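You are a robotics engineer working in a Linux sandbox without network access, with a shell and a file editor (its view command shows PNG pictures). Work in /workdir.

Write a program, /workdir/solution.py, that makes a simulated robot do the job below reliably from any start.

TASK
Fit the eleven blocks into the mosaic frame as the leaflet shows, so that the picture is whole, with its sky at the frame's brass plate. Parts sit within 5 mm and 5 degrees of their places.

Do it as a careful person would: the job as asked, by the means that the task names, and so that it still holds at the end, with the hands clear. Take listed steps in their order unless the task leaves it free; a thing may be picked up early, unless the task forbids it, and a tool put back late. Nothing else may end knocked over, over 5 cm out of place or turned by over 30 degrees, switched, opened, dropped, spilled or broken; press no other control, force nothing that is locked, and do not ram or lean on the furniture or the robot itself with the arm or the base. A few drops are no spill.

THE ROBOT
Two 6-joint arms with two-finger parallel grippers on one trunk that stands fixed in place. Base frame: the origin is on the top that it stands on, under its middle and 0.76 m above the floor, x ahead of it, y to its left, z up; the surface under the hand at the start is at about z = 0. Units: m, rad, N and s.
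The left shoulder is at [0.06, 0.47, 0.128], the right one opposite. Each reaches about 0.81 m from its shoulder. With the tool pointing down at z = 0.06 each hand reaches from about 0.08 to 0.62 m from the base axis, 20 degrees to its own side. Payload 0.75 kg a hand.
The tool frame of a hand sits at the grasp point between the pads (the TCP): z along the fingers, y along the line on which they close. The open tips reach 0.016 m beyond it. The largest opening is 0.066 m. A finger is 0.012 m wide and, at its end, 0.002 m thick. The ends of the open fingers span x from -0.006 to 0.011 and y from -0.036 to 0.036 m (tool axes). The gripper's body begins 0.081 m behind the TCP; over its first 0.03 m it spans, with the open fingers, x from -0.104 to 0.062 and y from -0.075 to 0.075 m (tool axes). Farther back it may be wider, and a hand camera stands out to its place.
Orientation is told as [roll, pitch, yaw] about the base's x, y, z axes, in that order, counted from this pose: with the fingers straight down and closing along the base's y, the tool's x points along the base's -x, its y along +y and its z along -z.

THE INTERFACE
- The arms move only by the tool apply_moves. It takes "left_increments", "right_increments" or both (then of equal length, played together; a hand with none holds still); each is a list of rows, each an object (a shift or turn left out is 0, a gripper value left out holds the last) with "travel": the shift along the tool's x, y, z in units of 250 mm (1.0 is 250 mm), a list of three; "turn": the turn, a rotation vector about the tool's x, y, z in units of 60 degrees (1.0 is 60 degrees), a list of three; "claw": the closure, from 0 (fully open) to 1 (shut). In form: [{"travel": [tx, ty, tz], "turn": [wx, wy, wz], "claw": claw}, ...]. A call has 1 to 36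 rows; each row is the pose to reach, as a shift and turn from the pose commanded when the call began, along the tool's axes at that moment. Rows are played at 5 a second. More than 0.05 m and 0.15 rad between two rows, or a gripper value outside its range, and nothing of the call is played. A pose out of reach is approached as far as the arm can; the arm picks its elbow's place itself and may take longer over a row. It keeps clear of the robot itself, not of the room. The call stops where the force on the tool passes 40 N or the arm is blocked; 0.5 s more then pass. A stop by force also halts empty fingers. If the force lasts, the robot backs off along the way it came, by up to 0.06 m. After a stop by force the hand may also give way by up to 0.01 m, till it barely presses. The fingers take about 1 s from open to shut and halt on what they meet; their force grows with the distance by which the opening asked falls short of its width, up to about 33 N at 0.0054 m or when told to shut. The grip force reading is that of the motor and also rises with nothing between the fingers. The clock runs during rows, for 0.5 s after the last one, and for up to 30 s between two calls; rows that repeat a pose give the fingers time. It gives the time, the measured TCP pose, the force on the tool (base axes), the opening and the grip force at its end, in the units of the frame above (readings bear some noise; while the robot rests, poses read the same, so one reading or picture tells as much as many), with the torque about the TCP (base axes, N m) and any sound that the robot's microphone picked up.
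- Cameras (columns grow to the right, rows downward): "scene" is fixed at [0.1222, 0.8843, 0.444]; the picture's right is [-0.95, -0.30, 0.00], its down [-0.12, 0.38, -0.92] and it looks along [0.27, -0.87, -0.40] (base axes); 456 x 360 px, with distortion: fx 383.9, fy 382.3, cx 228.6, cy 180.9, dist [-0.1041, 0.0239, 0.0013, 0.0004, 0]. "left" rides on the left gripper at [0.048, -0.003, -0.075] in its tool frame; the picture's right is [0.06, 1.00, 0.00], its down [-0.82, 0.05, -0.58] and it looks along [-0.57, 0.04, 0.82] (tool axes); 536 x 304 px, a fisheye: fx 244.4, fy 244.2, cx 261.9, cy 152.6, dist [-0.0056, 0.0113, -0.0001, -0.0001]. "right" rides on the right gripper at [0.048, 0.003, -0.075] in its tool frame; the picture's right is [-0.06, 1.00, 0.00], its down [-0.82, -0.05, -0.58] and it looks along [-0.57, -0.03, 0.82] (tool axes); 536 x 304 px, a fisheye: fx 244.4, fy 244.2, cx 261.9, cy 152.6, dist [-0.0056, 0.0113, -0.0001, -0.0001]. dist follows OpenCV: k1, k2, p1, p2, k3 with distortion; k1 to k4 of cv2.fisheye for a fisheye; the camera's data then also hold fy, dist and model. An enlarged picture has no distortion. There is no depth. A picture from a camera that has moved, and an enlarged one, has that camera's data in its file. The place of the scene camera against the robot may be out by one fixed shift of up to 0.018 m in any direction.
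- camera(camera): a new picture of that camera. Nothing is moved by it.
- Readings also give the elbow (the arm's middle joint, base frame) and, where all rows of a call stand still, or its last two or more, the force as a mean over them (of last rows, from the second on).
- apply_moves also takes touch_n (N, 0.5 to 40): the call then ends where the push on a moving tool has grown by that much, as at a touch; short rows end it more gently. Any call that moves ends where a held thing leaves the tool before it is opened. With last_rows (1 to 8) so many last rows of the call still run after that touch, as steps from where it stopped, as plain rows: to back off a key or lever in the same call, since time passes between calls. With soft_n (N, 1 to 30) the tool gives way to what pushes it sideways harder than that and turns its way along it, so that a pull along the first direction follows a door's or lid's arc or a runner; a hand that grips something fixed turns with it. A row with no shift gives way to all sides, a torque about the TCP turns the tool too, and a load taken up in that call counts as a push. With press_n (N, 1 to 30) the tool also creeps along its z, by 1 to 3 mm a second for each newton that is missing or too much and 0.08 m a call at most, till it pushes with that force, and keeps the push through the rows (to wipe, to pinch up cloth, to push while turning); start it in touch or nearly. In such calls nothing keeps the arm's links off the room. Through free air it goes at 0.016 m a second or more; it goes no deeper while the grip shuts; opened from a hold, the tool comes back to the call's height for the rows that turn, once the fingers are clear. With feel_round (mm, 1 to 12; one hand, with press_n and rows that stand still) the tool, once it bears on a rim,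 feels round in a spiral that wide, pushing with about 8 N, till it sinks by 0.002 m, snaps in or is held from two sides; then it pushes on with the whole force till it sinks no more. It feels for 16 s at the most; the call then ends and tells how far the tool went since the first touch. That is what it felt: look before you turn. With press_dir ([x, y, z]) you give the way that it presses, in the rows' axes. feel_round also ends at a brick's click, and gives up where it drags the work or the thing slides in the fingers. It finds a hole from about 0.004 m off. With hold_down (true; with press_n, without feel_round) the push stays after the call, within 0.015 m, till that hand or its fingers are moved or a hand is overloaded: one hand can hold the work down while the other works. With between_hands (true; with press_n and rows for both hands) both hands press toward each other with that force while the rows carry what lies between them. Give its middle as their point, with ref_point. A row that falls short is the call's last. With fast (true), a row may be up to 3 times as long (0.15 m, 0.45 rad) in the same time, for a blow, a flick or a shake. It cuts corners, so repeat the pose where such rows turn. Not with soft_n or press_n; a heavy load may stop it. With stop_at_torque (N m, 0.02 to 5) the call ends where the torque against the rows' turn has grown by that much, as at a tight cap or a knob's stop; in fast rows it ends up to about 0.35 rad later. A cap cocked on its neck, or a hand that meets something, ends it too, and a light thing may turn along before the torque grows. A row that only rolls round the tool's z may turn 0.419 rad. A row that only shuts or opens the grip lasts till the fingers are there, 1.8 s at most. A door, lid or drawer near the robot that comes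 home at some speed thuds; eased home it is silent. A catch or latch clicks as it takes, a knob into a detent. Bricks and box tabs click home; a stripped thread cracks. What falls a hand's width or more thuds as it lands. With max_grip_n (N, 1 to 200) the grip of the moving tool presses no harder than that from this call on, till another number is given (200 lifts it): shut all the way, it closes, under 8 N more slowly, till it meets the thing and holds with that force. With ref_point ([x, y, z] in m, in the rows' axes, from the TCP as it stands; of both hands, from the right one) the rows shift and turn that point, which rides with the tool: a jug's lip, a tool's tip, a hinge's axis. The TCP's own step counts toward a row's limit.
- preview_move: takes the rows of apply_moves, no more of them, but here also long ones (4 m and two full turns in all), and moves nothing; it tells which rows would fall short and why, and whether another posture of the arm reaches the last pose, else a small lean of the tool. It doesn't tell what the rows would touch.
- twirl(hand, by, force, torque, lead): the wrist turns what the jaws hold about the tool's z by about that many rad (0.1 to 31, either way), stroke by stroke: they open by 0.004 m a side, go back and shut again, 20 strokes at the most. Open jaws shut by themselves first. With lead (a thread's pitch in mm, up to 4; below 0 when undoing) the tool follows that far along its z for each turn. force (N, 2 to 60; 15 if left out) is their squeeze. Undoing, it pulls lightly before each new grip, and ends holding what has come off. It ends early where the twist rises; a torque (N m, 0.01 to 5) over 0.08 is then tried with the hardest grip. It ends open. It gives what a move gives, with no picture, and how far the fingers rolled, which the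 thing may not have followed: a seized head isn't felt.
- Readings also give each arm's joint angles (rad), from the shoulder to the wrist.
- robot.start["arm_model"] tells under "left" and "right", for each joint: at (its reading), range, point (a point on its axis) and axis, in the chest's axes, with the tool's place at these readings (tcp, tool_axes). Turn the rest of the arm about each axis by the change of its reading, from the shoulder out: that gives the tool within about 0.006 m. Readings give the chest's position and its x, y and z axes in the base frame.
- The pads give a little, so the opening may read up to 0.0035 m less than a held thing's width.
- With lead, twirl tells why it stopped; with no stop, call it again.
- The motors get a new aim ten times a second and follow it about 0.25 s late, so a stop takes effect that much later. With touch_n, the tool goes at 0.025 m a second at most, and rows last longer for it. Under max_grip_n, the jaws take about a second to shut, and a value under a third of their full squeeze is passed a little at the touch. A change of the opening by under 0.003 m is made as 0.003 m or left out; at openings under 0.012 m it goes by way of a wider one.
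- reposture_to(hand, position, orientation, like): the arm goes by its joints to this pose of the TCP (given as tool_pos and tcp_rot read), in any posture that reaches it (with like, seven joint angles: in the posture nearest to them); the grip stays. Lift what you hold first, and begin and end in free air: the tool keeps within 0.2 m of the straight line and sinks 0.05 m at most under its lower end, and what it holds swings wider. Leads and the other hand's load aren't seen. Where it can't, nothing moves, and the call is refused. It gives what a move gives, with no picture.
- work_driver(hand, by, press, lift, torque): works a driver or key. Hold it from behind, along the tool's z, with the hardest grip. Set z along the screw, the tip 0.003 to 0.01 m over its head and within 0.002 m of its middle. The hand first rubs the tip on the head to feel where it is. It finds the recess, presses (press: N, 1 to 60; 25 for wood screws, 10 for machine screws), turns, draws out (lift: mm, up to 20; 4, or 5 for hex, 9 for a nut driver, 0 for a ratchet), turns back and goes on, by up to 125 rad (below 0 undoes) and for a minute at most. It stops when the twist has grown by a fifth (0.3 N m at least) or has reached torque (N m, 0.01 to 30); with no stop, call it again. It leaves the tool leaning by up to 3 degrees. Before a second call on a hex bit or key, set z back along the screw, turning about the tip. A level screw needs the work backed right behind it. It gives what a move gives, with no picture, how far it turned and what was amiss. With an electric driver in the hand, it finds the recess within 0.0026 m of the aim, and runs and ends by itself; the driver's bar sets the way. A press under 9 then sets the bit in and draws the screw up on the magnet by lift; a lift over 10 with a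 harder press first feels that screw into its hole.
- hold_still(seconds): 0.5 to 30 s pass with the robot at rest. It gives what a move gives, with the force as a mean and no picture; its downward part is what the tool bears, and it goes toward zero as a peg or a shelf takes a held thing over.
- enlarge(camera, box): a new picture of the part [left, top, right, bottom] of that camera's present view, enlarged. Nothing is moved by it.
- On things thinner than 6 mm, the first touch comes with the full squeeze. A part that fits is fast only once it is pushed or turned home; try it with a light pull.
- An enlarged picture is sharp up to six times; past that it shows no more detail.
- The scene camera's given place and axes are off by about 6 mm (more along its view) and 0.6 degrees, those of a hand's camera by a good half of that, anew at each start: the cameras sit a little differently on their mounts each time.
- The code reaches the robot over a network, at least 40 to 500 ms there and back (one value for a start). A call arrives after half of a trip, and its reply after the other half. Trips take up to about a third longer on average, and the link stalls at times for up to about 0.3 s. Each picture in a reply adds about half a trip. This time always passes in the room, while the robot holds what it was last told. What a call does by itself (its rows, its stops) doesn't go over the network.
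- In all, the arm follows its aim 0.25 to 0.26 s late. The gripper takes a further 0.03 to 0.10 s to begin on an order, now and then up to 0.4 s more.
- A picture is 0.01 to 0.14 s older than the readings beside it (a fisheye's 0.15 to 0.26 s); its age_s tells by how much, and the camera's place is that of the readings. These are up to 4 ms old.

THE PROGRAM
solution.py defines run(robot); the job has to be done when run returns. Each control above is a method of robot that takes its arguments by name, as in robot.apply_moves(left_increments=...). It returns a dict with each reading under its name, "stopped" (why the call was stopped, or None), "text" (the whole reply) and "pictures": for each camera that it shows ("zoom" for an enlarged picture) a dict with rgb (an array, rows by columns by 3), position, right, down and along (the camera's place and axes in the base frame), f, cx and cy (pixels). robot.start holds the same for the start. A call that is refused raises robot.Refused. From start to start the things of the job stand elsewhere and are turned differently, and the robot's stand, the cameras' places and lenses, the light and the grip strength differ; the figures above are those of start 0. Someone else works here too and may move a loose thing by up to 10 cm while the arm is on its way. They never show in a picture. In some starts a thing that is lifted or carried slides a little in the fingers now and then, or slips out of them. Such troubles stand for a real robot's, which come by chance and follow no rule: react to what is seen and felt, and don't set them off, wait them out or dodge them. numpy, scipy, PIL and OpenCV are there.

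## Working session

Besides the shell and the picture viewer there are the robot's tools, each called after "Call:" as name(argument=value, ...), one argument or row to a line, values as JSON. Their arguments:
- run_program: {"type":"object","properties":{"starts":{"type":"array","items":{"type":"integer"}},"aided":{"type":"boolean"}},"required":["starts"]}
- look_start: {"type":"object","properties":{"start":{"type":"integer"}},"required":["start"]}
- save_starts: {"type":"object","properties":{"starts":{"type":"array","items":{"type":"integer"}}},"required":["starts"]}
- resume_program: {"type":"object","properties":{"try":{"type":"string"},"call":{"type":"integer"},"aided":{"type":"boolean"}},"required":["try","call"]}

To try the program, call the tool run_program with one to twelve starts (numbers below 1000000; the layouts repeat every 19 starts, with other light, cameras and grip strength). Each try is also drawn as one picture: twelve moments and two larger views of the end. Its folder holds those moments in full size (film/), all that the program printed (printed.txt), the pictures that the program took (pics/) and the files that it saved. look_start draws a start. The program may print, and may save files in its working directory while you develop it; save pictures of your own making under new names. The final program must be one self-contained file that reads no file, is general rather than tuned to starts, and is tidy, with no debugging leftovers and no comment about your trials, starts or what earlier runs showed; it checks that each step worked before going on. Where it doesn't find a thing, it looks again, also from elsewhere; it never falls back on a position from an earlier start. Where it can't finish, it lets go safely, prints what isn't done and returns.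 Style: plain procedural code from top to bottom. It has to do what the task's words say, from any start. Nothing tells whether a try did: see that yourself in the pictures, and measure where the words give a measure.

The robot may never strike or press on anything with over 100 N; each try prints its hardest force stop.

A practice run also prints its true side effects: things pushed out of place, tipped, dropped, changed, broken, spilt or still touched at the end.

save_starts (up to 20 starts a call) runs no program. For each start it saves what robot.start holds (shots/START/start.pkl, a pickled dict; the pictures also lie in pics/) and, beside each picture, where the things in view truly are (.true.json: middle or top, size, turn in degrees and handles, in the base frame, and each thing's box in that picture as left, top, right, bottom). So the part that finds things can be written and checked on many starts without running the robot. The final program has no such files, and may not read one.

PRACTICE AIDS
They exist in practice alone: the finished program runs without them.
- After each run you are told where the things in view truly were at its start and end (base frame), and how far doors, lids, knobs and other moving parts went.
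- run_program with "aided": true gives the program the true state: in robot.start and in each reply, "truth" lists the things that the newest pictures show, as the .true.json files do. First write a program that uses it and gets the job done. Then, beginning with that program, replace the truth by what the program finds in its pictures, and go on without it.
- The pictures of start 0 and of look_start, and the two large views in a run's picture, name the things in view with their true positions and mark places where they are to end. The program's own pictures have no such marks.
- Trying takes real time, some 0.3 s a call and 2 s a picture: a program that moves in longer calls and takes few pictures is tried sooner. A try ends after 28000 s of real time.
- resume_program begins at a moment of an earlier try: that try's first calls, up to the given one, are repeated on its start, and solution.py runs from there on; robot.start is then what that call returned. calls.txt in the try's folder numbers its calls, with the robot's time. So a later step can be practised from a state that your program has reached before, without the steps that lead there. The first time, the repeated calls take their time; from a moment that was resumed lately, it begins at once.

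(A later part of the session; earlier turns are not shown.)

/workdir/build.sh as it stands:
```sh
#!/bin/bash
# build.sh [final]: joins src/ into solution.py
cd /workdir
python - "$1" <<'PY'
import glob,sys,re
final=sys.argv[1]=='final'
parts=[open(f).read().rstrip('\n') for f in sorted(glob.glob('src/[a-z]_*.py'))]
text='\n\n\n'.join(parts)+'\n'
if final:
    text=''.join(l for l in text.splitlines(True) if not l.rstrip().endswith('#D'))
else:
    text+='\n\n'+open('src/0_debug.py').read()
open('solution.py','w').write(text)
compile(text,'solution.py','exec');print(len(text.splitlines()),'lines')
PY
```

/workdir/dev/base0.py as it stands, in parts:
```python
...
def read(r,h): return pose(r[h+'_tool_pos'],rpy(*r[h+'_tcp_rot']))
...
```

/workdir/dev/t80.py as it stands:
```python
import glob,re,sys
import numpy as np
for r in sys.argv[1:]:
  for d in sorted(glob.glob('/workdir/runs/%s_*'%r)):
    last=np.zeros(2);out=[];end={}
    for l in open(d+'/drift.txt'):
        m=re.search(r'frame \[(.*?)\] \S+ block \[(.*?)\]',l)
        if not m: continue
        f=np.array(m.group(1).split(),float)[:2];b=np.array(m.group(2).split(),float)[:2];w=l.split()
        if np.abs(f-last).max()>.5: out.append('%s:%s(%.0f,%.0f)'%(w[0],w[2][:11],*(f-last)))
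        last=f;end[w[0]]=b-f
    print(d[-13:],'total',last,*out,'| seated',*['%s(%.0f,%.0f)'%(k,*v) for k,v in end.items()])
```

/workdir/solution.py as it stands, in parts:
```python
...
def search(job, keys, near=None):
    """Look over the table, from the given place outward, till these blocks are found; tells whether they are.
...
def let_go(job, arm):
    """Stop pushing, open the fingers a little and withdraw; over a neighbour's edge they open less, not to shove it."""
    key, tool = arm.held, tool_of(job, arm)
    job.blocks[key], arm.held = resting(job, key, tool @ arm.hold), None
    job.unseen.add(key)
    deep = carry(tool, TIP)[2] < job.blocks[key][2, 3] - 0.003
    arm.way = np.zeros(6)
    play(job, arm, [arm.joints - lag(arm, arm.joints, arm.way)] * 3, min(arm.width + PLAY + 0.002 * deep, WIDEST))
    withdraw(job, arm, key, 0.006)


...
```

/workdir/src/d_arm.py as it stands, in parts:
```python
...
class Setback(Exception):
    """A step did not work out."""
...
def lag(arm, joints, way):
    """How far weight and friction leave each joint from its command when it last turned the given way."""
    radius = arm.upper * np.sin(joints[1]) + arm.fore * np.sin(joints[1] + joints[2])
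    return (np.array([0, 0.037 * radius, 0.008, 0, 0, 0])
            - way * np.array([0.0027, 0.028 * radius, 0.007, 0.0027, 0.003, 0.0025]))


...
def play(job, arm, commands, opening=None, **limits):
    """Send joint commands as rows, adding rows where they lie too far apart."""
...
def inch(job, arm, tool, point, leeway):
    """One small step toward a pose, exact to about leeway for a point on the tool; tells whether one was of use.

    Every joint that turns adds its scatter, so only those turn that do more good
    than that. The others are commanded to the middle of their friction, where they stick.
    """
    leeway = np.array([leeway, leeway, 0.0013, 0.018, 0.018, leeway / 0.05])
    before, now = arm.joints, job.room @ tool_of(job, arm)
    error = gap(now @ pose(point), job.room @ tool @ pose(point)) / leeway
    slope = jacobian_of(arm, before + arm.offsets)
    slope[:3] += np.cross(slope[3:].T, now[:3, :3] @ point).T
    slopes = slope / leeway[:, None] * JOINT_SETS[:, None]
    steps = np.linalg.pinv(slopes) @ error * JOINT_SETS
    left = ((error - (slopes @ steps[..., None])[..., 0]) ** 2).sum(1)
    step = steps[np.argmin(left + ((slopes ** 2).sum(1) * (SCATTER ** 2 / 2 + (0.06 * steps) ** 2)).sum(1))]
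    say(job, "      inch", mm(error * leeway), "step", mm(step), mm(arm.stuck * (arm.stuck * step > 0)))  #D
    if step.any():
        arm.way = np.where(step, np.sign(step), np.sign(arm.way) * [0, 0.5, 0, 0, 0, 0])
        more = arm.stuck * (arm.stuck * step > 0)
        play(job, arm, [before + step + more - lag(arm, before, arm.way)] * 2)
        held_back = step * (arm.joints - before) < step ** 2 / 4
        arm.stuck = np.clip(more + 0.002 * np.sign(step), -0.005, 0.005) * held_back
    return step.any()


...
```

Call:
run_program(
  starts=[464,497,509,1015,1022,1018],
  aided=true,
)

```text
start 464: the program ran to its end; ended at 232 s after 204 calls; force stops 0; side effects: none; picture: runs/057_start464/film.png
truly, at the start (base frame, m): square mosaic block middle [0.239, -0.463, 0.017], turned 147.0 degrees; short mosaic block middle [0.387, -0.437, 0.019], turned 156.0 degrees; middling mosaic block middle [0.358, -0.32, 0.019], turned 92.0 degrees; corner mosaic block middle [0.197, -0.318, 0.019], turned 139.0 degrees; hook mosaic block middle [0.242, -0.235, 0.019], turned -89.0 degrees; tee mosaic block middle [0.358, 0.135, 0.019], turned 89.0 degrees; notched mosaic block middle [0.223, 0.234, 0.019], turned 16.0 degrees; thick mosaic block middle [0.358, -0.235, 0.019], turned 91.0 degrees; long mosaic block middle [0.269, 0.375, 0.016], turned 84.0 degrees; zigzag mosaic block middle [0.242, 0.135, 0.019], turned -92.0 degrees; boot mosaic block middle [0.363, 0.271, 0.019], turned 124.0 degrees; mosaic leaflet middle [0.505, 0.13, 0.143], turned -90.0 degrees; drying box door middle [0.451, -0.276, 0.127], turned to 0.0 degrees (shut 0.0, open 110.0); mosaic frame middle [0.3, -0.05, 0.021], turned -90.0 degrees; mosaic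 work board middle [0.3, -0.05, 0.008], turned -90.0 degrees; drying box knob middle [0.444, -0.454, 0.08], turned to -35.0 degrees (shut -35.0, open 35.0)
truly, at the end (base frame, m): square mosaic block middle [0.359, 0.024, 0.031], turned -90.0 degrees; short mosaic block middle [0.359, -0.017, 0.031], turned -90.0 degrees; middling mosaic block middle [0.345, -0.045, 0.031], turned -90.0 degrees; corner mosaic block middle [0.357, -0.086, 0.031], turned -90.0 degrees; hook mosaic block middle [0.244, -0.233, 0.019], turned -89.0 degrees; tee mosaic block middle [0.359, 0.137, 0.019], turned 89.0 degrees; notched mosaic block middle [0.224, 0.236, 0.019], turned 16.0 degrees; thick mosaic block middle [0.359, -0.233, 0.019], turned 91.0 degrees; long mosaic block middle [0.269, 0.377, 0.016], turned 84.0 degrees; zigzag mosaic block middle [0.243, 0.137, 0.019], turned -92.0 degrees; boot mosaic block middle [0.364, 0.273, 0.019], turned 124.0 degrees; paint cup middle [0.37, 0.4, 0.03], turned -90.0 degrees; drying box knob middle [0.444, -0.454, 0.08], turned to -35.0 degrees (shut -35.0, open 35.0); drying box door middle [0.451, -0.276, 0.127], turned to 0.0 degrees (shut 0.0, open 110.0); glue bowl middle [0.37, 0.515, 0.021], turned -90.0 degrees; drying box plug middle [0.37, -0.648, 0.16], turned 180.0 degrees
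truly, parts that move: drying box door turns from 0 (shut) to 110 (open) degrees: 0 at the start, 0 to 0 on the way, 0 at the end; drying box knob turns from -35 (shut) to 35 (open) degrees: -35 at the start, -35 to -35 on the way, -35 at the end
80 SETBACK Traceback (most recent call last):
  File "solution.py", line 2162, in persist
    if step(job, *subject):
       ~~~~^^^^^^^^^^^^^^^
  File "solution.py", line 2117, in advance
    move_on(job, key)
    ~~~~~~~^^^^^^^^^^
  File "solution.py", line 2087, in move_on
    take_on(job, key, *steps)
    ~~~~~~~^^^^^^^^^^^^^^^^^^
  File "solution.py", line 2064, in take_on
    insert(job, arm)
    ~~~~~~^^^^^^^^^^
  File "solution.py", line 2255, in insert
    _insert(job, arm)
    ~~~~~~~^^^^^^^^^^
  File "solution.py", line 2004, in insert
    rise = pass_rim(job, arm, attempt, *pass_neighbours(job, arm, attempt))
                                        ~~~~~~~~~~~~~~~^^^^^^^^^^^^^^^^^^^
  File "solution.py", line 1973, in pass_neighbours
    settle(job, arm, raised(arm, tool, height), foot_of(arm), max(leeway, 0.001))
    ~~~~~~^^^^^^^^^^^^^^^^^^^^^^^^^^^^^^^^^^^^^^^^^^^^^^^^^^^^^^^^^^^^^^^^^^^^^^^
  File "solution.py", line 930, in settle
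    if (sideways < leeway and abs(height) < 0.0015) or not inch(job, arm, tool, point, leeway / 1.4):
                                                           ~~~~^^^^^^^^^^^^^^^^^^^^^^^^^^^^^^^^^^^^^
  File "solution.py", line 908, in inch
    play(job, arm, [before + step + more - lag(arm, before, arm.way)] * 2)
    ~~~~^^^^^^^^^^^^^^^^^^^^^^^^^^^^^^^^^^^^^^^^^^^^^^^^^^^^^^^^^^^^^^^^^^
  File "solution.py", line 2237, in play
    _play(job, arm, commands, opening, **limits)
    ~~~~~^^^^^^^^^^^^^^^^^^^^^^^^^^^^^^^^^^^^^^^
  File "solution.py", line 868, in play
    reply = job.robot.apply_moves(**{arm.name + "_increments": rows}, **limits)
  File "solution.py", line 2219, in call
    last[0] = getattr(robot, name)(**args); return last[0]  #D
              ~~~~~~~~~~~~~~~~~~~~^^^^^^^^
           ~~~~~~~~~~~~^^
Refused: row 4 steps farther than a row can; nothing moved

Setback: row 4 steps farther than a row can; nothing moved.
Not done: the picture was not seen whole. Blocks not in place: tee, hook, thick, notched, zigzag, long, boot. Last trouble: row 4 steps farther than a row can; nothing moved.
165 END Shmc worst 1.9 mm 0.2 deg

start 497: the program ran to its end; ended at 319 s after 245 calls; force stops 0; side effects: none; picture: runs/057_start497/film.png
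truly, at the start (base frame, m): square mosaic block middle [0.248, -0.389, 0.019], turned -140.0 degrees; short mosaic block middle [0.401, -0.366, 0.019], turned 142.0 degrees; middling mosaic block middle [0.408, -0.27, 0.019], turned 92.0 degrees; corner mosaic block middle [0.213, -0.285, 0.015], turned 176.0 degrees; hook mosaic block middle [0.272, -0.192, 0.019], turned 31.0 degrees; tee mosaic block middle [0.439, 0.179, 0.019], turned -1.0 degrees; notched mosaic block middle [0.292, 0.273, 0.019], turned -88.0 degrees; thick mosaic block middle [0.466, -0.178, 0.019], turned -178.0 degrees; long mosaic block middle [0.299, 0.403, 0.019], turned -30.0 degrees; zigzag mosaic block middle [0.292, 0.185, 0.019], turned -92.0 degrees; boot mosaic block middle [0.408, 0.273, 0.019], turned 90.0 degrees; mosaic leaflet middle [0.555, 0.18, 0.143], turned -90.0 degrees; mosaic frame middle [0.35, 0.0, 0.021], turned -90.0 degrees; mosaic work board middle [0.35, 0.0, 0.008], turned -90.0 degrees; drying box door middle [0.501, -0.226, 0.127], turned to -0.0 degrees (shut 0.0, open 110.0); paint cup middle [0.42, 0.45, 0.03], turned -90.0 degrees
truly, at the end (base frame, m): square mosaic block middle [0.408, 0.073, 0.031], turned -90.0 degrees; short mosaic block middle [0.408, 0.032, 0.031], turned -90.0 degrees; middling mosaic block middle [0.394, 0.005, 0.031], turned -90.0 degrees; corner mosaic block middle [0.408, -0.04, 0.031], turned -89.0 degrees; hook mosaic block middle [0.273, -0.191, 0.019], turned 31.0 degrees; tee mosaic block middle [0.439, 0.18, 0.019], turned -1.0 degrees; notched mosaic block middle [0.292, 0.274, 0.019], turned -88.0 degrees; thick mosaic block middle [0.467, -0.176, 0.019], turned -178.0 degrees; long mosaic block middle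 [0.299, 0.404, 0.019], turned -29.0 degrees; zigzag mosaic block middle [0.292, 0.186, 0.019], turned -92.0 degrees; boot mosaic block middle [0.408, 0.274, 0.019], turned 90.0 degrees; paint cup middle [0.42, 0.45, 0.03], turned -90.0 degrees; drying box plug middle [0.42, -0.598, 0.16], turned -180.0 degrees; drying box knob middle [0.494, -0.404, 0.08], turned to -35.0 degrees (shut -35.0, open 35.0); drying box door middle [0.501, -0.226, 0.127], turned to -0.0 degrees (shut 0.0, open 110.0); glue bowl middle [0.42, 0.565, 0.021], turned -90.0 degrees
truly, parts that move: drying box door turns from 0 (shut) to 110 (open) degrees: -0 at the start, -0 to -0 on the way, -0 at the end; drying box knob turns from -35 (shut) to 35 (open) degrees: -35 at the start, -35 to -35 on the way, -35 at the end
Setback: the middling block lies differently than was thought.
Not done: the picture was not seen whole. Blocks not in place: tee, hook, thick, notched, zigzag, long, boot. Last trouble: the middling block lies differently than was thought.
202 END Shmc worst 2.3 mm 0.5 deg

start 509: the program ran to its end; ended at 406 s after 251 calls; force stops 0; side effects: none; picture: runs/057_start509/film.png
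truly, at the start (base frame, m): square mosaic block middle [0.242, -0.541, 0.01], turned 180.0 degrees; short mosaic block middle [0.467, -0.431, 0.019], turned -88.0 degrees; middling mosaic block middle [0.408, -0.37, 0.019], turned 92.0 degrees; corner mosaic block middle [0.246, -0.396, 0.019], turned -112.0 degrees; hook mosaic block middle [0.292, -0.285, 0.019], turned -89.0 degrees; tee mosaic block middle [0.408, 0.085, 0.019], turned 89.0 degrees; notched mosaic block middle [0.292, 0.173, 0.019], turned -88.0 degrees; thick mosaic block middle [0.408, -0.285, 0.019], turned 91.0 degrees; long mosaic block middle [0.296, 0.272, 0.019], turned 81.0 degrees; zigzag mosaic block middle [0.271, 0.07, 0.019], turned 118.0 degrees; boot mosaic block middle [0.408, 0.173, 0.019], turned 90.0 degrees; mosaic frame middle [0.35, -0.1, 0.021], turned -90.0 degrees; mosaic work board middle [0.35, -0.1, 0.008], turned -90.0 degrees; mosaic leaflet middle [0.555, 0.08, 0.143], turned -90.0 degrees; drying box door middle [0.501, -0.326, 0.127], turned to -0.0 degrees (shut 0.0, open 110.0); paint cup middle [0.42, 0.35, 0.03], turned -90.0 degrees
truly, at the end (base frame, m): square mosaic block middle [0.407, -0.029, 0.031], turned -90.0 degrees; short mosaic block middle [0.407, -0.07, 0.031], turned -90.0 degrees; middling mosaic block middle [0.393, -0.097, 0.031], turned -90.0 degrees; corner mosaic block middle [0.407, -0.139, 0.031], turned -90.0 degrees; hook mosaic block middle [0.292, -0.285, 0.019], turned -89.0 degrees; tee mosaic block middle [0.408, 0.085, 0.019], turned 89.0 degrees; notched mosaic block middle [0.292, 0.173, 0.019], turned -88.0 degrees; thick mosaic block middle [0.408, -0.285, 0.019], turned 91.0 degrees; long mosaic block middle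 [0.296, 0.272, 0.019], turned 81.0 degrees; zigzag mosaic block middle [0.271, 0.07, 0.019], turned 118.0 degrees; boot mosaic block middle [0.408, 0.173, 0.019], turned 90.0 degrees; drying box door middle [0.501, -0.326, 0.127], turned to -0.0 degrees (shut 0.0, open 110.0); paint cup middle [0.42, 0.35, 0.03], turned -90.0 degrees; glue bowl middle [0.42, 0.465, 0.021], turned -90.0 degrees; drying box knob middle [0.494, -0.504, 0.08], turned to -35.0 degrees (shut -35.0, open 35.0); bead jar lid middle [0.57, 0.36, 0.087], turned -90.0 degrees
truly, parts that move: drying box door turns from 0 (shut) to 110 (open) degrees: -0 at the start, -0 to -0 on the way, -0 at the end; drying box knob turns from -35 (shut) to 35 (open) degrees: -35 at the start, -35 to -35 on the way, -35 at the end
Not done: the picture was not seen whole. Blocks not in place: tee, hook, thick, notched, zigzag, long, boot. Last trouble: none.
210 END Shmc worst 2.2 mm 0.3 deg

start 1015: the program ran to its end; ended at 264 s after 202 calls; force stops 0; side effects: none; picture: runs/057_start1015/film.png
truly, at the start (base frame, m): square mosaic block middle [0.239, -0.463, 0.017], turned 147.0 degrees; short mosaic block middle [0.387, -0.437, 0.019], turned 156.0 degrees; middling mosaic block middle [0.358, -0.32, 0.019], turned 92.0 degrees; corner mosaic block middle [0.197, -0.318, 0.019], turned 139.0 degrees; hook mosaic block middle [0.242, -0.235, 0.019], turned -89.0 degrees; tee mosaic block middle [0.358, 0.135, 0.019], turned 89.0 degrees; notched mosaic block middle [0.223, 0.234, 0.019], turned 16.0 degrees; thick mosaic block middle [0.358, -0.235, 0.019], turned 91.0 degrees; long mosaic block middle [0.269, 0.375, 0.016], turned 84.0 degrees; zigzag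 mosaic block middle [0.242, 0.135, 0.019], turned -92.0 degrees; boot mosaic block middle [0.363, 0.271, 0.019], turned 124.0 degrees; drying box door middle [0.451, -0.276, 0.127], turned to 0.0 degrees (shut 0.0, open 110.0); mosaic leaflet middle [0.505, 0.13, 0.143], turned -90.0 degrees; mosaic frame middle [0.3, -0.05, 0.021], turned -90.0 degrees; mosaic work board middle [0.3, -0.05, 0.008], turned -90.0 degrees; press screw middle [0.67, 0.119, 0.203], turned to 0.0 degrees (shut 0.0, open 1620.0)
truly, at the end (base frame, m): square mosaic block middle [0.358, 0.023, 0.031], turned -90.0 degrees; short mosaic block middle [0.357, -0.018, 0.031], turned -90.0 degrees; middling mosaic block middle [0.344, -0.045, 0.031], turned -90.0 degrees; corner mosaic block middle [0.356, -0.086, 0.031], turned -90.0 degrees; hook mosaic block middle [0.243, -0.233, 0.019], turned -89.0 degrees; tee mosaic block middle [0.359, 0.137, 0.019], turned 89.0 degrees; notched mosaic block middle [0.224, 0.236, 0.019], turned 16.0 degrees; thick mosaic block middle [0.359, -0.233, 0.019], turned 91.0 degrees; long mosaic block middle [0.269, 0.377, 0.016], turned 84.0 degrees; zigzag mosaic block middle [0.243, 0.137, 0.019], turned -92.0 degrees; boot mosaic block middle [0.364, 0.273, 0.019], turned 124.0 degrees; paint cup middle [0.37, 0.4, 0.03], turned -90.0 degrees; drying box knob middle [0.444, -0.454, 0.08], turned to -35.0 degrees (shut -35.0, open 35.0); drying box door middle [0.451, -0.276, 0.127], turned to 0.0 degrees (shut 0.0, open 110.0); glue bowl middle [0.37, 0.515, 0.021], turned -90.0 degrees; bead jar lid middle [0.52, 0.41, 0.087], turned -90.0 degrees
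truly, parts that move: drying box door turns from 0 (shut) to 110 (open) degrees: 0 at the start, 0 to 0 on the way, 0 at the end; press screw turns from 0 (shut) to 1620 (open) degrees: 0 at the start, 0 to 0 on the way, 0 at the end; drying box knob turns from -35 (shut) to 35 (open) degrees: -35 at the start, -35 to -35 on the way, -35 at the end
Not done: the picture was not seen whole. Blocks not in place: tee, hook, thick, notched, zigzag, long, boot. Last trouble: none.
163 END Shmc worst 2.7 mm 0.2 deg

start 1022: the program ran to its end; ended at 362 s after 228 calls; force stops 0; side effects: none; picture: runs/057_start1022/film.png
truly, at the start (base frame, m): square mosaic block middle [0.242, -0.541, 0.01], turned 180.0 degrees; short mosaic block middle [0.467, -0.431, 0.019], turned -88.0 degrees; middling mosaic block middle [0.408, -0.37, 0.019], turned 92.0 degrees; corner mosaic block middle [0.246, -0.396, 0.019], turned -112.0 degrees; hook mosaic block middle [0.292, -0.285, 0.019], turned -89.0 degrees; tee mosaic block middle [0.408, 0.085, 0.019], turned 89.0 degrees; notched mosaic block middle [0.292, 0.173, 0.019], turned -88.0 degrees; thick mosaic block middle [0.408, -0.285, 0.019], turned 91.0 degrees; long mosaic block middle [0.296, 0.272, 0.019], turned 81.0 degrees; zigzag mosaic block middle [0.271, 0.07, 0.019], turned 118.0 degrees; boot mosaic block middle [0.408, 0.173, 0.019], turned 90.0 degrees; mosaic frame middle [0.35, -0.1, 0.021], turned -90.0 degrees; mosaic work board middle [0.35, -0.1, 0.008], turned -90.0 degrees; drying box door middle [0.501, -0.326, 0.127], turned to -0.0 degrees (shut 0.0, open 110.0); mosaic leaflet middle [0.555, 0.08, 0.143], turned -90.0 degrees; paint cup middle [0.42, 0.35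, 0.03], turned -90.0 degrees
truly, at the end (base frame, m): square mosaic block middle [0.408, -0.028, 0.031], turned -90.0 degrees; short mosaic block middle [0.408, -0.069, 0.031], turned -90.0 degrees; middling mosaic block middle [0.394, -0.096, 0.031], turned -90.0 degrees; corner mosaic block middle [0.408, -0.138, 0.031], turned -90.0 degrees; hook mosaic block middle [0.292, -0.284, 0.019], turned -89.0 degrees; tee mosaic block middle [0.408, 0.086, 0.019], turned 89.0 degrees; notched mosaic block middle [0.292, 0.174, 0.019], turned -88.0 degrees; thick mosaic block middle [0.408, -0.284, 0.019], turned 91.0 degrees; long mosaic block middle [0.296, 0.273, 0.019], turned 81.0 degrees; zigzag mosaic block middle [0.271, 0.071, 0.019], turned 119.0 degrees; boot mosaic block middle [0.408, 0.174, 0.019], turned 90.0 degrees; drying box door middle [0.501, -0.326, 0.127], turned to -0.0 degrees (shut 0.0, open 110.0); paint cup middle [0.42, 0.35, 0.03], turned -90.0 degrees; glue bowl middle [0.42, 0.465, 0.021], turned -90.0 degrees; drying box knob middle [0.494, -0.504, 0.08], turned to -35.0 degrees (shut -35.0, open 35.0); bead jar lid middle [0.57, 0.36, 0.087], turned -90.0 degrees
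truly, parts that move: drying box door turns from 0 (shut) to 110 (open) degrees: -0 at the start, -0 to -0 on the way, -0 at the end; drying box knob turns from -35 (shut) to 35 (open) degrees: -35 at the start, -35 to -35 on the way, -35 at the end
Not done: the picture was not seen whole. Blocks not in place: tee, hook, thick, notched, zigzag, long, boot. Last trouble: none.
186 END Shmc worst 2.1 mm 0.3 deg

start 1018: the program ran to its end; ended at 337 s after 233 calls; force stops 0; side effects: none; picture: runs/057_start1018/film.png
truly, at the start (base frame, m): square mosaic block middle [0.233, -0.481, 0.015], turned -42.0 degrees; short mosaic block middle [0.345, -0.404, 0.019], turned 97.0 degrees; middling mosaic block middle [0.358, -0.32, 0.019], turned 92.0 degrees; corner mosaic block middle [0.24, -0.32, 0.019], turned -2.0 degrees; hook mosaic block middle [0.19, -0.233, 0.019], turned -178.0 degrees; tee mosaic block middle [0.358, 0.135, 0.019], turned 89.0 degrees; notched mosaic block middle [0.242, 0.223, 0.019], turned -88.0 degrees; thick mosaic block middle [0.358, -0.235, 0.019], turned 91.0 degrees; long mosaic block middle [0.32, 0.302, 0.019], turned 180.0 degrees; zigzag mosaic block middle [0.242, 0.135, 0.019], turned -92.0 degrees; boot mosaic block middle [0.358, 0.223, 0.019], turned 90.0 degrees; drying box door middle [0.451, -0.276, 0.127], turned to 0.0 degrees (shut 0.0, open 110.0); mosaic leaflet middle [0.505, 0.13, 0.143], turned -90.0 degrees; drying box knob middle [0.444, -0.454, 0.08], turned to -35.0 degrees (shut -35.0, open 35.0); mosaic frame middle [0.3, -0.05, 0.021], turned -90.0 degrees; mosaic work board middle [0.3, -0.05, 0.008], turned -90.0 degrees
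truly, at the end (base frame, m): square mosaic block middle [0.358, 0.023, 0.031], turned -90.0 degrees; short mosaic block middle [0.358, -0.018, 0.031], turned -90.0 degrees; middling mosaic block middle [0.344, -0.045, 0.031], turned -90.0 degrees; corner mosaic block middle [0.356, -0.087, 0.031], turned -90.0 degrees; hook mosaic block middle [0.191, -0.232, 0.019], turned -178.0 degrees; tee mosaic block middle [0.359, 0.137, 0.019], turned 89.0 degrees; notched mosaic block middle [0.243, 0.224, 0.019], turned -88.0 degrees; thick mosaic block middle [0.359, -0.234, 0.019], turned 91.0 degrees; long mosaic block middle [0.321, 0.304, 0.019], turned -180.0 degrees; zigzag mosaic block middle [0.243, 0.136, 0.019], turned -92.0 degrees; boot mosaic block middle [0.359, 0.225, 0.019], turned 90.0 degrees; drying box door middle [0.451, -0.276, 0.127], turned to 0.0 degrees (shut 0.0, open 110.0); paint cup middle [0.37, 0.4, 0.03], turned -90.0 degrees; drying box knob middle [0.444, -0.454, 0.08], turned to -35.0 degrees (shut -35.0, open 35.0); glue bowl middle [0.37, 0.515, 0.021], turned -90.0 degrees; drying box plug middle [0.37, -0.648, 0.16], turned 180.0 degrees
truly, parts that move: drying box door turns from 0 (shut) to 110 (open) degrees: 0 at the start, 0 to 0 on the way, 0 at the end; drying box knob turns from -35 (shut) to 35 (open) degrees: -35 at the start, -35 to -35 on the way, -35 at the end
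Not done: the picture was not seen whole. Blocks not in place: tee, hook, thick, notched, zigzag, long, boot. Last trouble: none.
192 END Shmc worst 2.6 mm 0.1 deg
```

```bash
cd /workdir && cp bak/final_054.py solution.py && python3 dev/t80.py 057
```

```text
057_start1015 total [2. 2.] h:inch<settle(1,1) m:let_go<inse(1,1) | seated S(1,1) h(-2,1) m(0,0) c(-2,4)
057_start1018 total [1. 2.] S:inch<settle(0,1) h:inch<settle(1,-1) h:inch<settle(0,1) m:let_go<inse(0,1) | seated S(1,0) h(0,1) m(1,-1) c(-1,3)
057_start1022 total [1. 1.] h:inch<settle(1,1) | seated S(1,1) h(0,1) m(-1,-1) c(1,3)
/057_start464 total [2. 3.] h:inch<settle(0,1) h:inch<settle(1,0) m:inch<settle(0,1) m:let_go<inse(1,1) | seated S(1,1) h(0,1) m(1,-1) c(-1,3)
/057_start497 total [1. 2.] m:inch<settle(0,1) m:inch<settle(1,0) c:let_go<inse(0,1) | seated S(1,1) h(1,2) m(0,2) c(1,0)
/057_start509 total [1. 1.] S:inch<settle(1,0) S:inch<settle(0,1) | seated S(0,0) h(0,1) m(0,2) c(0,2)
```

```bash
cd /workdir && cp bak/054/*.py src/ && awk '$1>=70 && $1<=90' runs/057_start464/say.txt | grep -v "^ \|^Refused\|^$" | cut -c1-220; grep -l "farther than a row" runs/0[45]*/printed.txt runs/0[45]*/say.txt; sed -n '/^def links/,/^def /p;/^def note/,/^def /p;/^def miss/,/^def /p;/^def go(/,/^def /p' solution.py; grep -n "^SCATTER\|^JOINT_SETS" -A1 solution.py
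```

```text
70 108s       inch [3.2 -1.4 -7.2 -5.5 -6.7 0.8] step [-3.5 32.8 -0.0 -45.8 -21.9 47.7] [0.0 0.0 0.0 0.0 -0.0 -0.0]
71 108s       inch [2.7 -1.1 -3.2 -2.3 -10.4 0.2] step [0.0 17.6 0.0 -41.5 -11.7 43.8] [-0.0 0.0 0.0 -0.0 -0.0 0.0]
72 110s   at grip [0.4 -1.1 1.2 -3.8 0.6 -4.7]
75 112s    load h 0.89 width 0.0541 slid [1.4 -0.0 -0.3 11.4 2.9 0.6] off [0.7 -0.8 -1.4] yaw 0.4 tilt 0.4/0
79 125s    load h 0.7 width 0.0539 slid [-5.4 0.0 13.5 17.8 -555.2 -3.2] off [-1.2 1.7 -0.7] yaw 1.5 tilt 31.9/35
79 125s    frame 0.71 0.85 0.43 [0.4 0.6 0.2 2.9 2.5 1.2] moved [1.2 -1.5 1.1 8.0 -7.6 -8.7]
79 125s    NOW [11.8 -0.8 25.9 -12.0 -548.0 -2.8] off [0.3 0.4 0.5] yaw 0.8 tilt 31.4/35
79 125s   entry [2.1 -3.5 -0.3] room [3.6] [0. 1. 0.]
79 125s       inch [-2.3 10.2 -0.7 555.3 -19.6 4.2] step [-151.5 -179.5 502.9 812.5 -569.1 -800.6] [0.0 0.0 0.0 0.0 0.0 0.0]
80 127s       inch [-52.2 91.2 15.0 313.3 123.8 349.5] step [0.0 79.8 -48.1 1096.8 391.0 -1125.9] [-0.0 -0.0 0.0 0.0 -0.0 -0.0]
80 127s SETBACK Traceback (most recent call last):
82 128s    load h 0.58 width 0.0539 slid [5.1 -0.0 -5.3 2.8 541.5 30.3] off [-0.8 0.5 -0.1] yaw -0.1 tilt 17.1/16
84 131s    load h 0.82 width 0.0539 slid [-0.2 0.0 -0.2 1.6 -0.9 3.1] off [-1.0 -1.1 0.4] yaw -0.1 tilt 0.4/2
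84 131s    frame 0.81 0.86 0.41 [0.5 0.6 0.2 3.0 2.7 1.3] moved [0.0 -0.1 0.4 2.3 -1.2 -0.7]
84 131s    NOW [1.2 -1.9 31.9 -3.2 -3.2 -2.0] off [-0.9 -1.1 0.9] yaw -0.1 tilt 0.3/2
84 131s   entry [2.1 -3.5 -0.3] room [3.6] [0. 1. 0.]
84 131s       inch [-1.1 -0.4 -6.7 10.5 -9.5 1.7] step [0.0 12.8 0.0 4.0 0.0 -17.9] [0.0 0.0 0.0 0.0 0.0 0.0]
86 132s    load h 0.83 width 0.0539 slid [0.0 0.0 -0.0 2.1 -0.9 0.8] off [0.1 -0.7 1.1] yaw 0.5 tilt 0.7/2
86 132s    frame 0.79 0.8 0.34 [0.5 0.6 0.2 3.2 2.8 1.4] moved [-0.2 -0.2 -0.2 0.6 -0.3 -0.2]
86 132s    NOW [1.0 -2.2 23.9 -6.4 -9.0 8.9] off [-0.2 -0.9 0.9] yaw 0.5 tilt 0.6/2
86 132s   entry [2.2 -3.5 -0.4] room [3.7] [0. 1. 0.]
86 132s       inch [-1.4 -1.3 -4.5 8.2 -5.7 -9.3] step [0.0 7.7 0.0 -0.0 4.5 4.9] [0.0 0.0 0.0 0.0 0.0 -0.0]
87 133s       inch [-0.9 -0.9 -3.7 9.5 -8.2 -6.7] step [0.0 6.5 0.0 0.0 2.3 1.7] [0.0 0.0 0.0 0.0 2.0 0.0]
89 134s    load h 0.76 width 0.0539 slid [0.1 0.0 -0.1 0.9 0.5 2.1] off [-1.1 -0.8 0.7] yaw 0.3 tilt 2.0/3
89 134s    frame 0.69 0.65 0.66 0.29 [0.5 0.7 0.2 3.6 3.3 1.6] moved [0.5 0.3 -0.2 -5.7 1.4 -1.8]
89 134s    NOW [2.9 -3.8 13.4 -24.9 -30.8 3.9] off [-0.6 -0.6 0.4] yaw 0.2 tilt 2.3/3
89 134s   rise [2.0]
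89 134s       inch [0.2 0.7 -4.5 29.8 -24.1 -3.9] step [0.0 9.8 0.0 5.5 -8.1 -12.0] [0.0 0.0 0.0 0.0 0.0 0.0]
90 135s       inch [-0.9 -0.5 -4.7 26.4 -13.9 -12.0] step [0.0 8.6 0.0 2.7 0.0 2.4] [0.0 0.0 0.0 2.0 -0.0 -0.0]
runs/057_start464/printed.txt
runs/057_start464/say.txt
def links(arm, joints):
    """The frames of the six joints and of the tool in the base's axes."""
    frames, frame = [], pose(arm.shoulder)
    for angle, axis, length in zip(joints, AXES, (0, arm.upper, 0, arm.fore, 0, arm.hand)):
        frames.append(frame @ pose(turn=angle * np.eye(3)[axis]))
        frame = frames[-1] @ pose([0, 0, length])
    return frames + [frame]


def jacobian_of(arm, joints):
def note(job, reply):
    for arm in job.arms:
        arm.joints, arm.width = inverse(arm, read_tool(reply, arm.name)), reply[arm.name + "_width"]


def play(job, arm, commands, opening=None, **limits):
def miss(job, arm, tool, point):
    """How far a point on the tool is from its place at this pose: sideways, counting yaw too, and upward."""
    height = carry(tool_of(job, arm), point)[2] - carry(tool, point)[2]
    off = gap(raised(arm, tool, height) @ pose(point), tool_of(job, arm) @ pose(point))
    return np.linalg.norm(off[[0, 1, 5]] * [1, 1, 0.04]), height


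def settle(job, arm, tool, point, leeway, steps=4):
def go(job, arm, goal, opening=None):
    """Take the tool to a pose along a clear way."""
    load = load_of(arm.held, arm.hold, max(arm.width, opening or 0))
    postures = route(job, arm, scenery(job, job.blocks), tool_of(job, arm), goal, load)
    if postures is None:
        raise Setback("no clear way for the %s arm" % arm.name)
    follow(job, arm, postures, opening, 3)


def straight(job, arm, goal, step=0.012, opening=None, rest=2):
740:SCATTER = np.array([0.0015, 0.0025, 0.005, 0.0015, 0.0022, 0.0015])  # of a joint's small steps
741:JOINT_SETS = np.array(list(np.ndindex(2, 2, 2, 2, 2, 2)))
742-
```

```bash
cd /workdir && cat > dev/t81.py <<'EOF'
import glob,re,sys
import numpy as np
S=[];runs=0
for d in sorted(glob.glob('/workdir/runs/0[345]*')):
    if int(d.split('/')[-1][:3])<int(sys.argv[1]): continue
    try: L=open(d+'/say.txt').read().split('\n')
    except: continue
    runs+=1
    for i,l in enumerate(L):
        m=re.search(r'inch \[(.*?)\] step \[(.*?)\]',l)
        if m:
            e=np.array(m.group(1).split(),float);s=np.array(m.group(2).split(),float)
            S.append((np.abs(s).max(),np.linalg.norm(e[:3]),np.linalg.norm(e[3:])))
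            if S[-1][0]>170 or S[-1][1]>22: 
                prev=next((p for p in L[i::-1] if 'inch' not in p),'')
                print(d[-13:],l.split()[0],'step %.0f err %.0f mm %.0f mrad |'%S[-1],' '.join(prev.split()[2:])[:60])
S=np.array(S);print(runs,len(S),np.percentile(S,[50,99,99.9],axis=0).round(0))
EOF
python3 dev/t81.py 44; sed -n '/^def sight_load/,/^def /p;/^def back_off/,/^def /p' solution.py
```

```text
/046_start386 404 step 181 err 3 mm 138 mrad | sight L 0.92 moved [0.4 -0.1 1.3 107.0 -90.2 12.4] off [-4.0
/051_start480 108 step 214 err 4 mm 64 mrad | sight h 0.9 moved [0.5 0.0 1.1 58.1 -23.6 5.1] off [0.5 -0.7
/057_start464 79 step 812 err 10 mm 556 mrad | entry [2.1 -3.5 -0.3] room [3.6] [0. 1. 0.]
/057_start464 80 step 1126 err 106 mm 485 mrad | entry [2.1 -3.5 -0.3] room [3.6] [0. 1. 0.]
101 16351 [[ 10.   5.  13.]
 [ 62.  12.  64.]
 [112.  14. 110.]]
def back_off(job, arm):
    """Lift the hand clear of what it works among, and put its command right after a stop."""
    tool, scene = tool_of(job, arm), scenery(job, {})
    if tool[2, 3] < 0.08:
        goals = [shifted(tool, shift) for shift in ([0, 0, 0.03], -0.03 * tool[:3, 2], [-0.02, 0, 0.025])]
        postures = [joints for joints in (posture(job, arm, goal) for goal in goals) if joints is not None]
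        if postures:
            best = max(postures, key=lambda joints: min(room_for(job, arm, scene, joints, TIP[None])[0], 0))
            follow(job, arm, np.linspace(arm.joints, best, 4)[1:])
        else:
            follow(job, arm, [arm.joints - [0, 0.06, 0, 0, 0, 0]])
    if arm.astray:
        arm.astray = False
        reposture(job, arm, arm.command)


# ---------------------------------------------------------------- looking

CLEAR, SURE, LIKELY, POSSIBLE, FAINT = 0.85, 0.7, 0.6, 0.5, 0.4
SEATED_SLACK = np.array([0.001, 0.001, 0.0002, 0.003, 0.003, 0.02])
LEVEL_SLACK = np.array([0.005, 0.005, 0.005, 0.004, 0.004, 0.1])
TILTED_SLACK = np.array([0.005, 0.005, 0.0007, 0.004, 0.004, 0.02])
HELD_SLACK = np.array([0.003, 0.003, 0.003, 0.02, 0.02, 0.03])
ROUGH_ROOM = pose([0.33, -0.04, 0])  # where the room's origin, under the frame's middle, is sought first


def take_view(job, arm):
def sight_load(job, arm):
    """Check that the block is still held and note how it sits between the fingers; gives the view if that shows it."""
    key = arm.held
    if arm.width < EMPTY:
        raise Setback("the %s block has left the hand" % NAMES[key])
    if not is_upright(inv(arm.hold)):
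        return None
    view, tool = take_view(job, arm), tool_of(job, arm)
    place, score = track_block(view, key, tool @ arm.hold, HELD_SLACK, 0.003)
    if score < SURE:
        place, score = max([(place, score)] + [
            track_block(view, key, tool @ pose(TIP, [0, pitch, 0]) @ pose([0, 0, 0.003] - TIP) @ arm.hold, reach=0.008)
            for pitch in (0, -0.2, 0.2, -0.45, 0.45)], key=score_of)
    if score < POSSIBLE:
        return None
    arm.hold = inv(tool) @ place
    return view


# ---------------------------------------------------------------- choosing a grip

DEPTH = 8.5 * MM
BITE = 6 * MM  # how far the higher finger of a skew grip reaches down
PLAY = 6 * MM  # how far the fingers open to let go
HOVER = 0.036


def spans(spots, x):
```

```bash
cd /workdir && python3 - <<'EOF'
p='src/g_task.py';s=open(p).read()
old="""    arm.way = np.zeros(6)
    play(job, arm, [arm.joints - lag(arm, arm.joints, arm.way)] * 3, min("""
new="""    arm.way = -0.7 * arm.way  # else the joints' friction keeps up the push
    play(job, arm, [arm.joints - lag(arm, arm.joints, arm.way)] * 3, min("""
assert s.count(old)==1;open(p,'w').write(s.replace(old,new))
p='src/d_arm.py';s=open(p).read()
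old="""    if step.any():
        arm.way = np.where(step, np.sign(step)"""
new="""    if np.abs(step).max() > 0.3:
        raise Setback("the %s hand is too far off for a small step" % arm.name)
    if step.any():
        arm.way = np.where(step, np.sign(step)"""
assert s.count(old)==1;open(p,'w').write(s.replace(old,new))
EOF
./build.sh final && python3 dev/lint.py && diff bak/final_054.py solution.py; cp solution.py bak/final_058.py; mkdir -p bak/058 && cp src/*.py bak/058/
```

```text
2168 lines
unused top ['run']
twice []
901a902,903
>     if np.abs(step).max() > 0.3:
>         raise Setback("the %s hand is too far off for a small step" % arm.name)
1822c1824
<     arm.way = np.zeros(6)
---
>     arm.way = -0.7 * arm.way  # else the joints' friction keeps up the push
```

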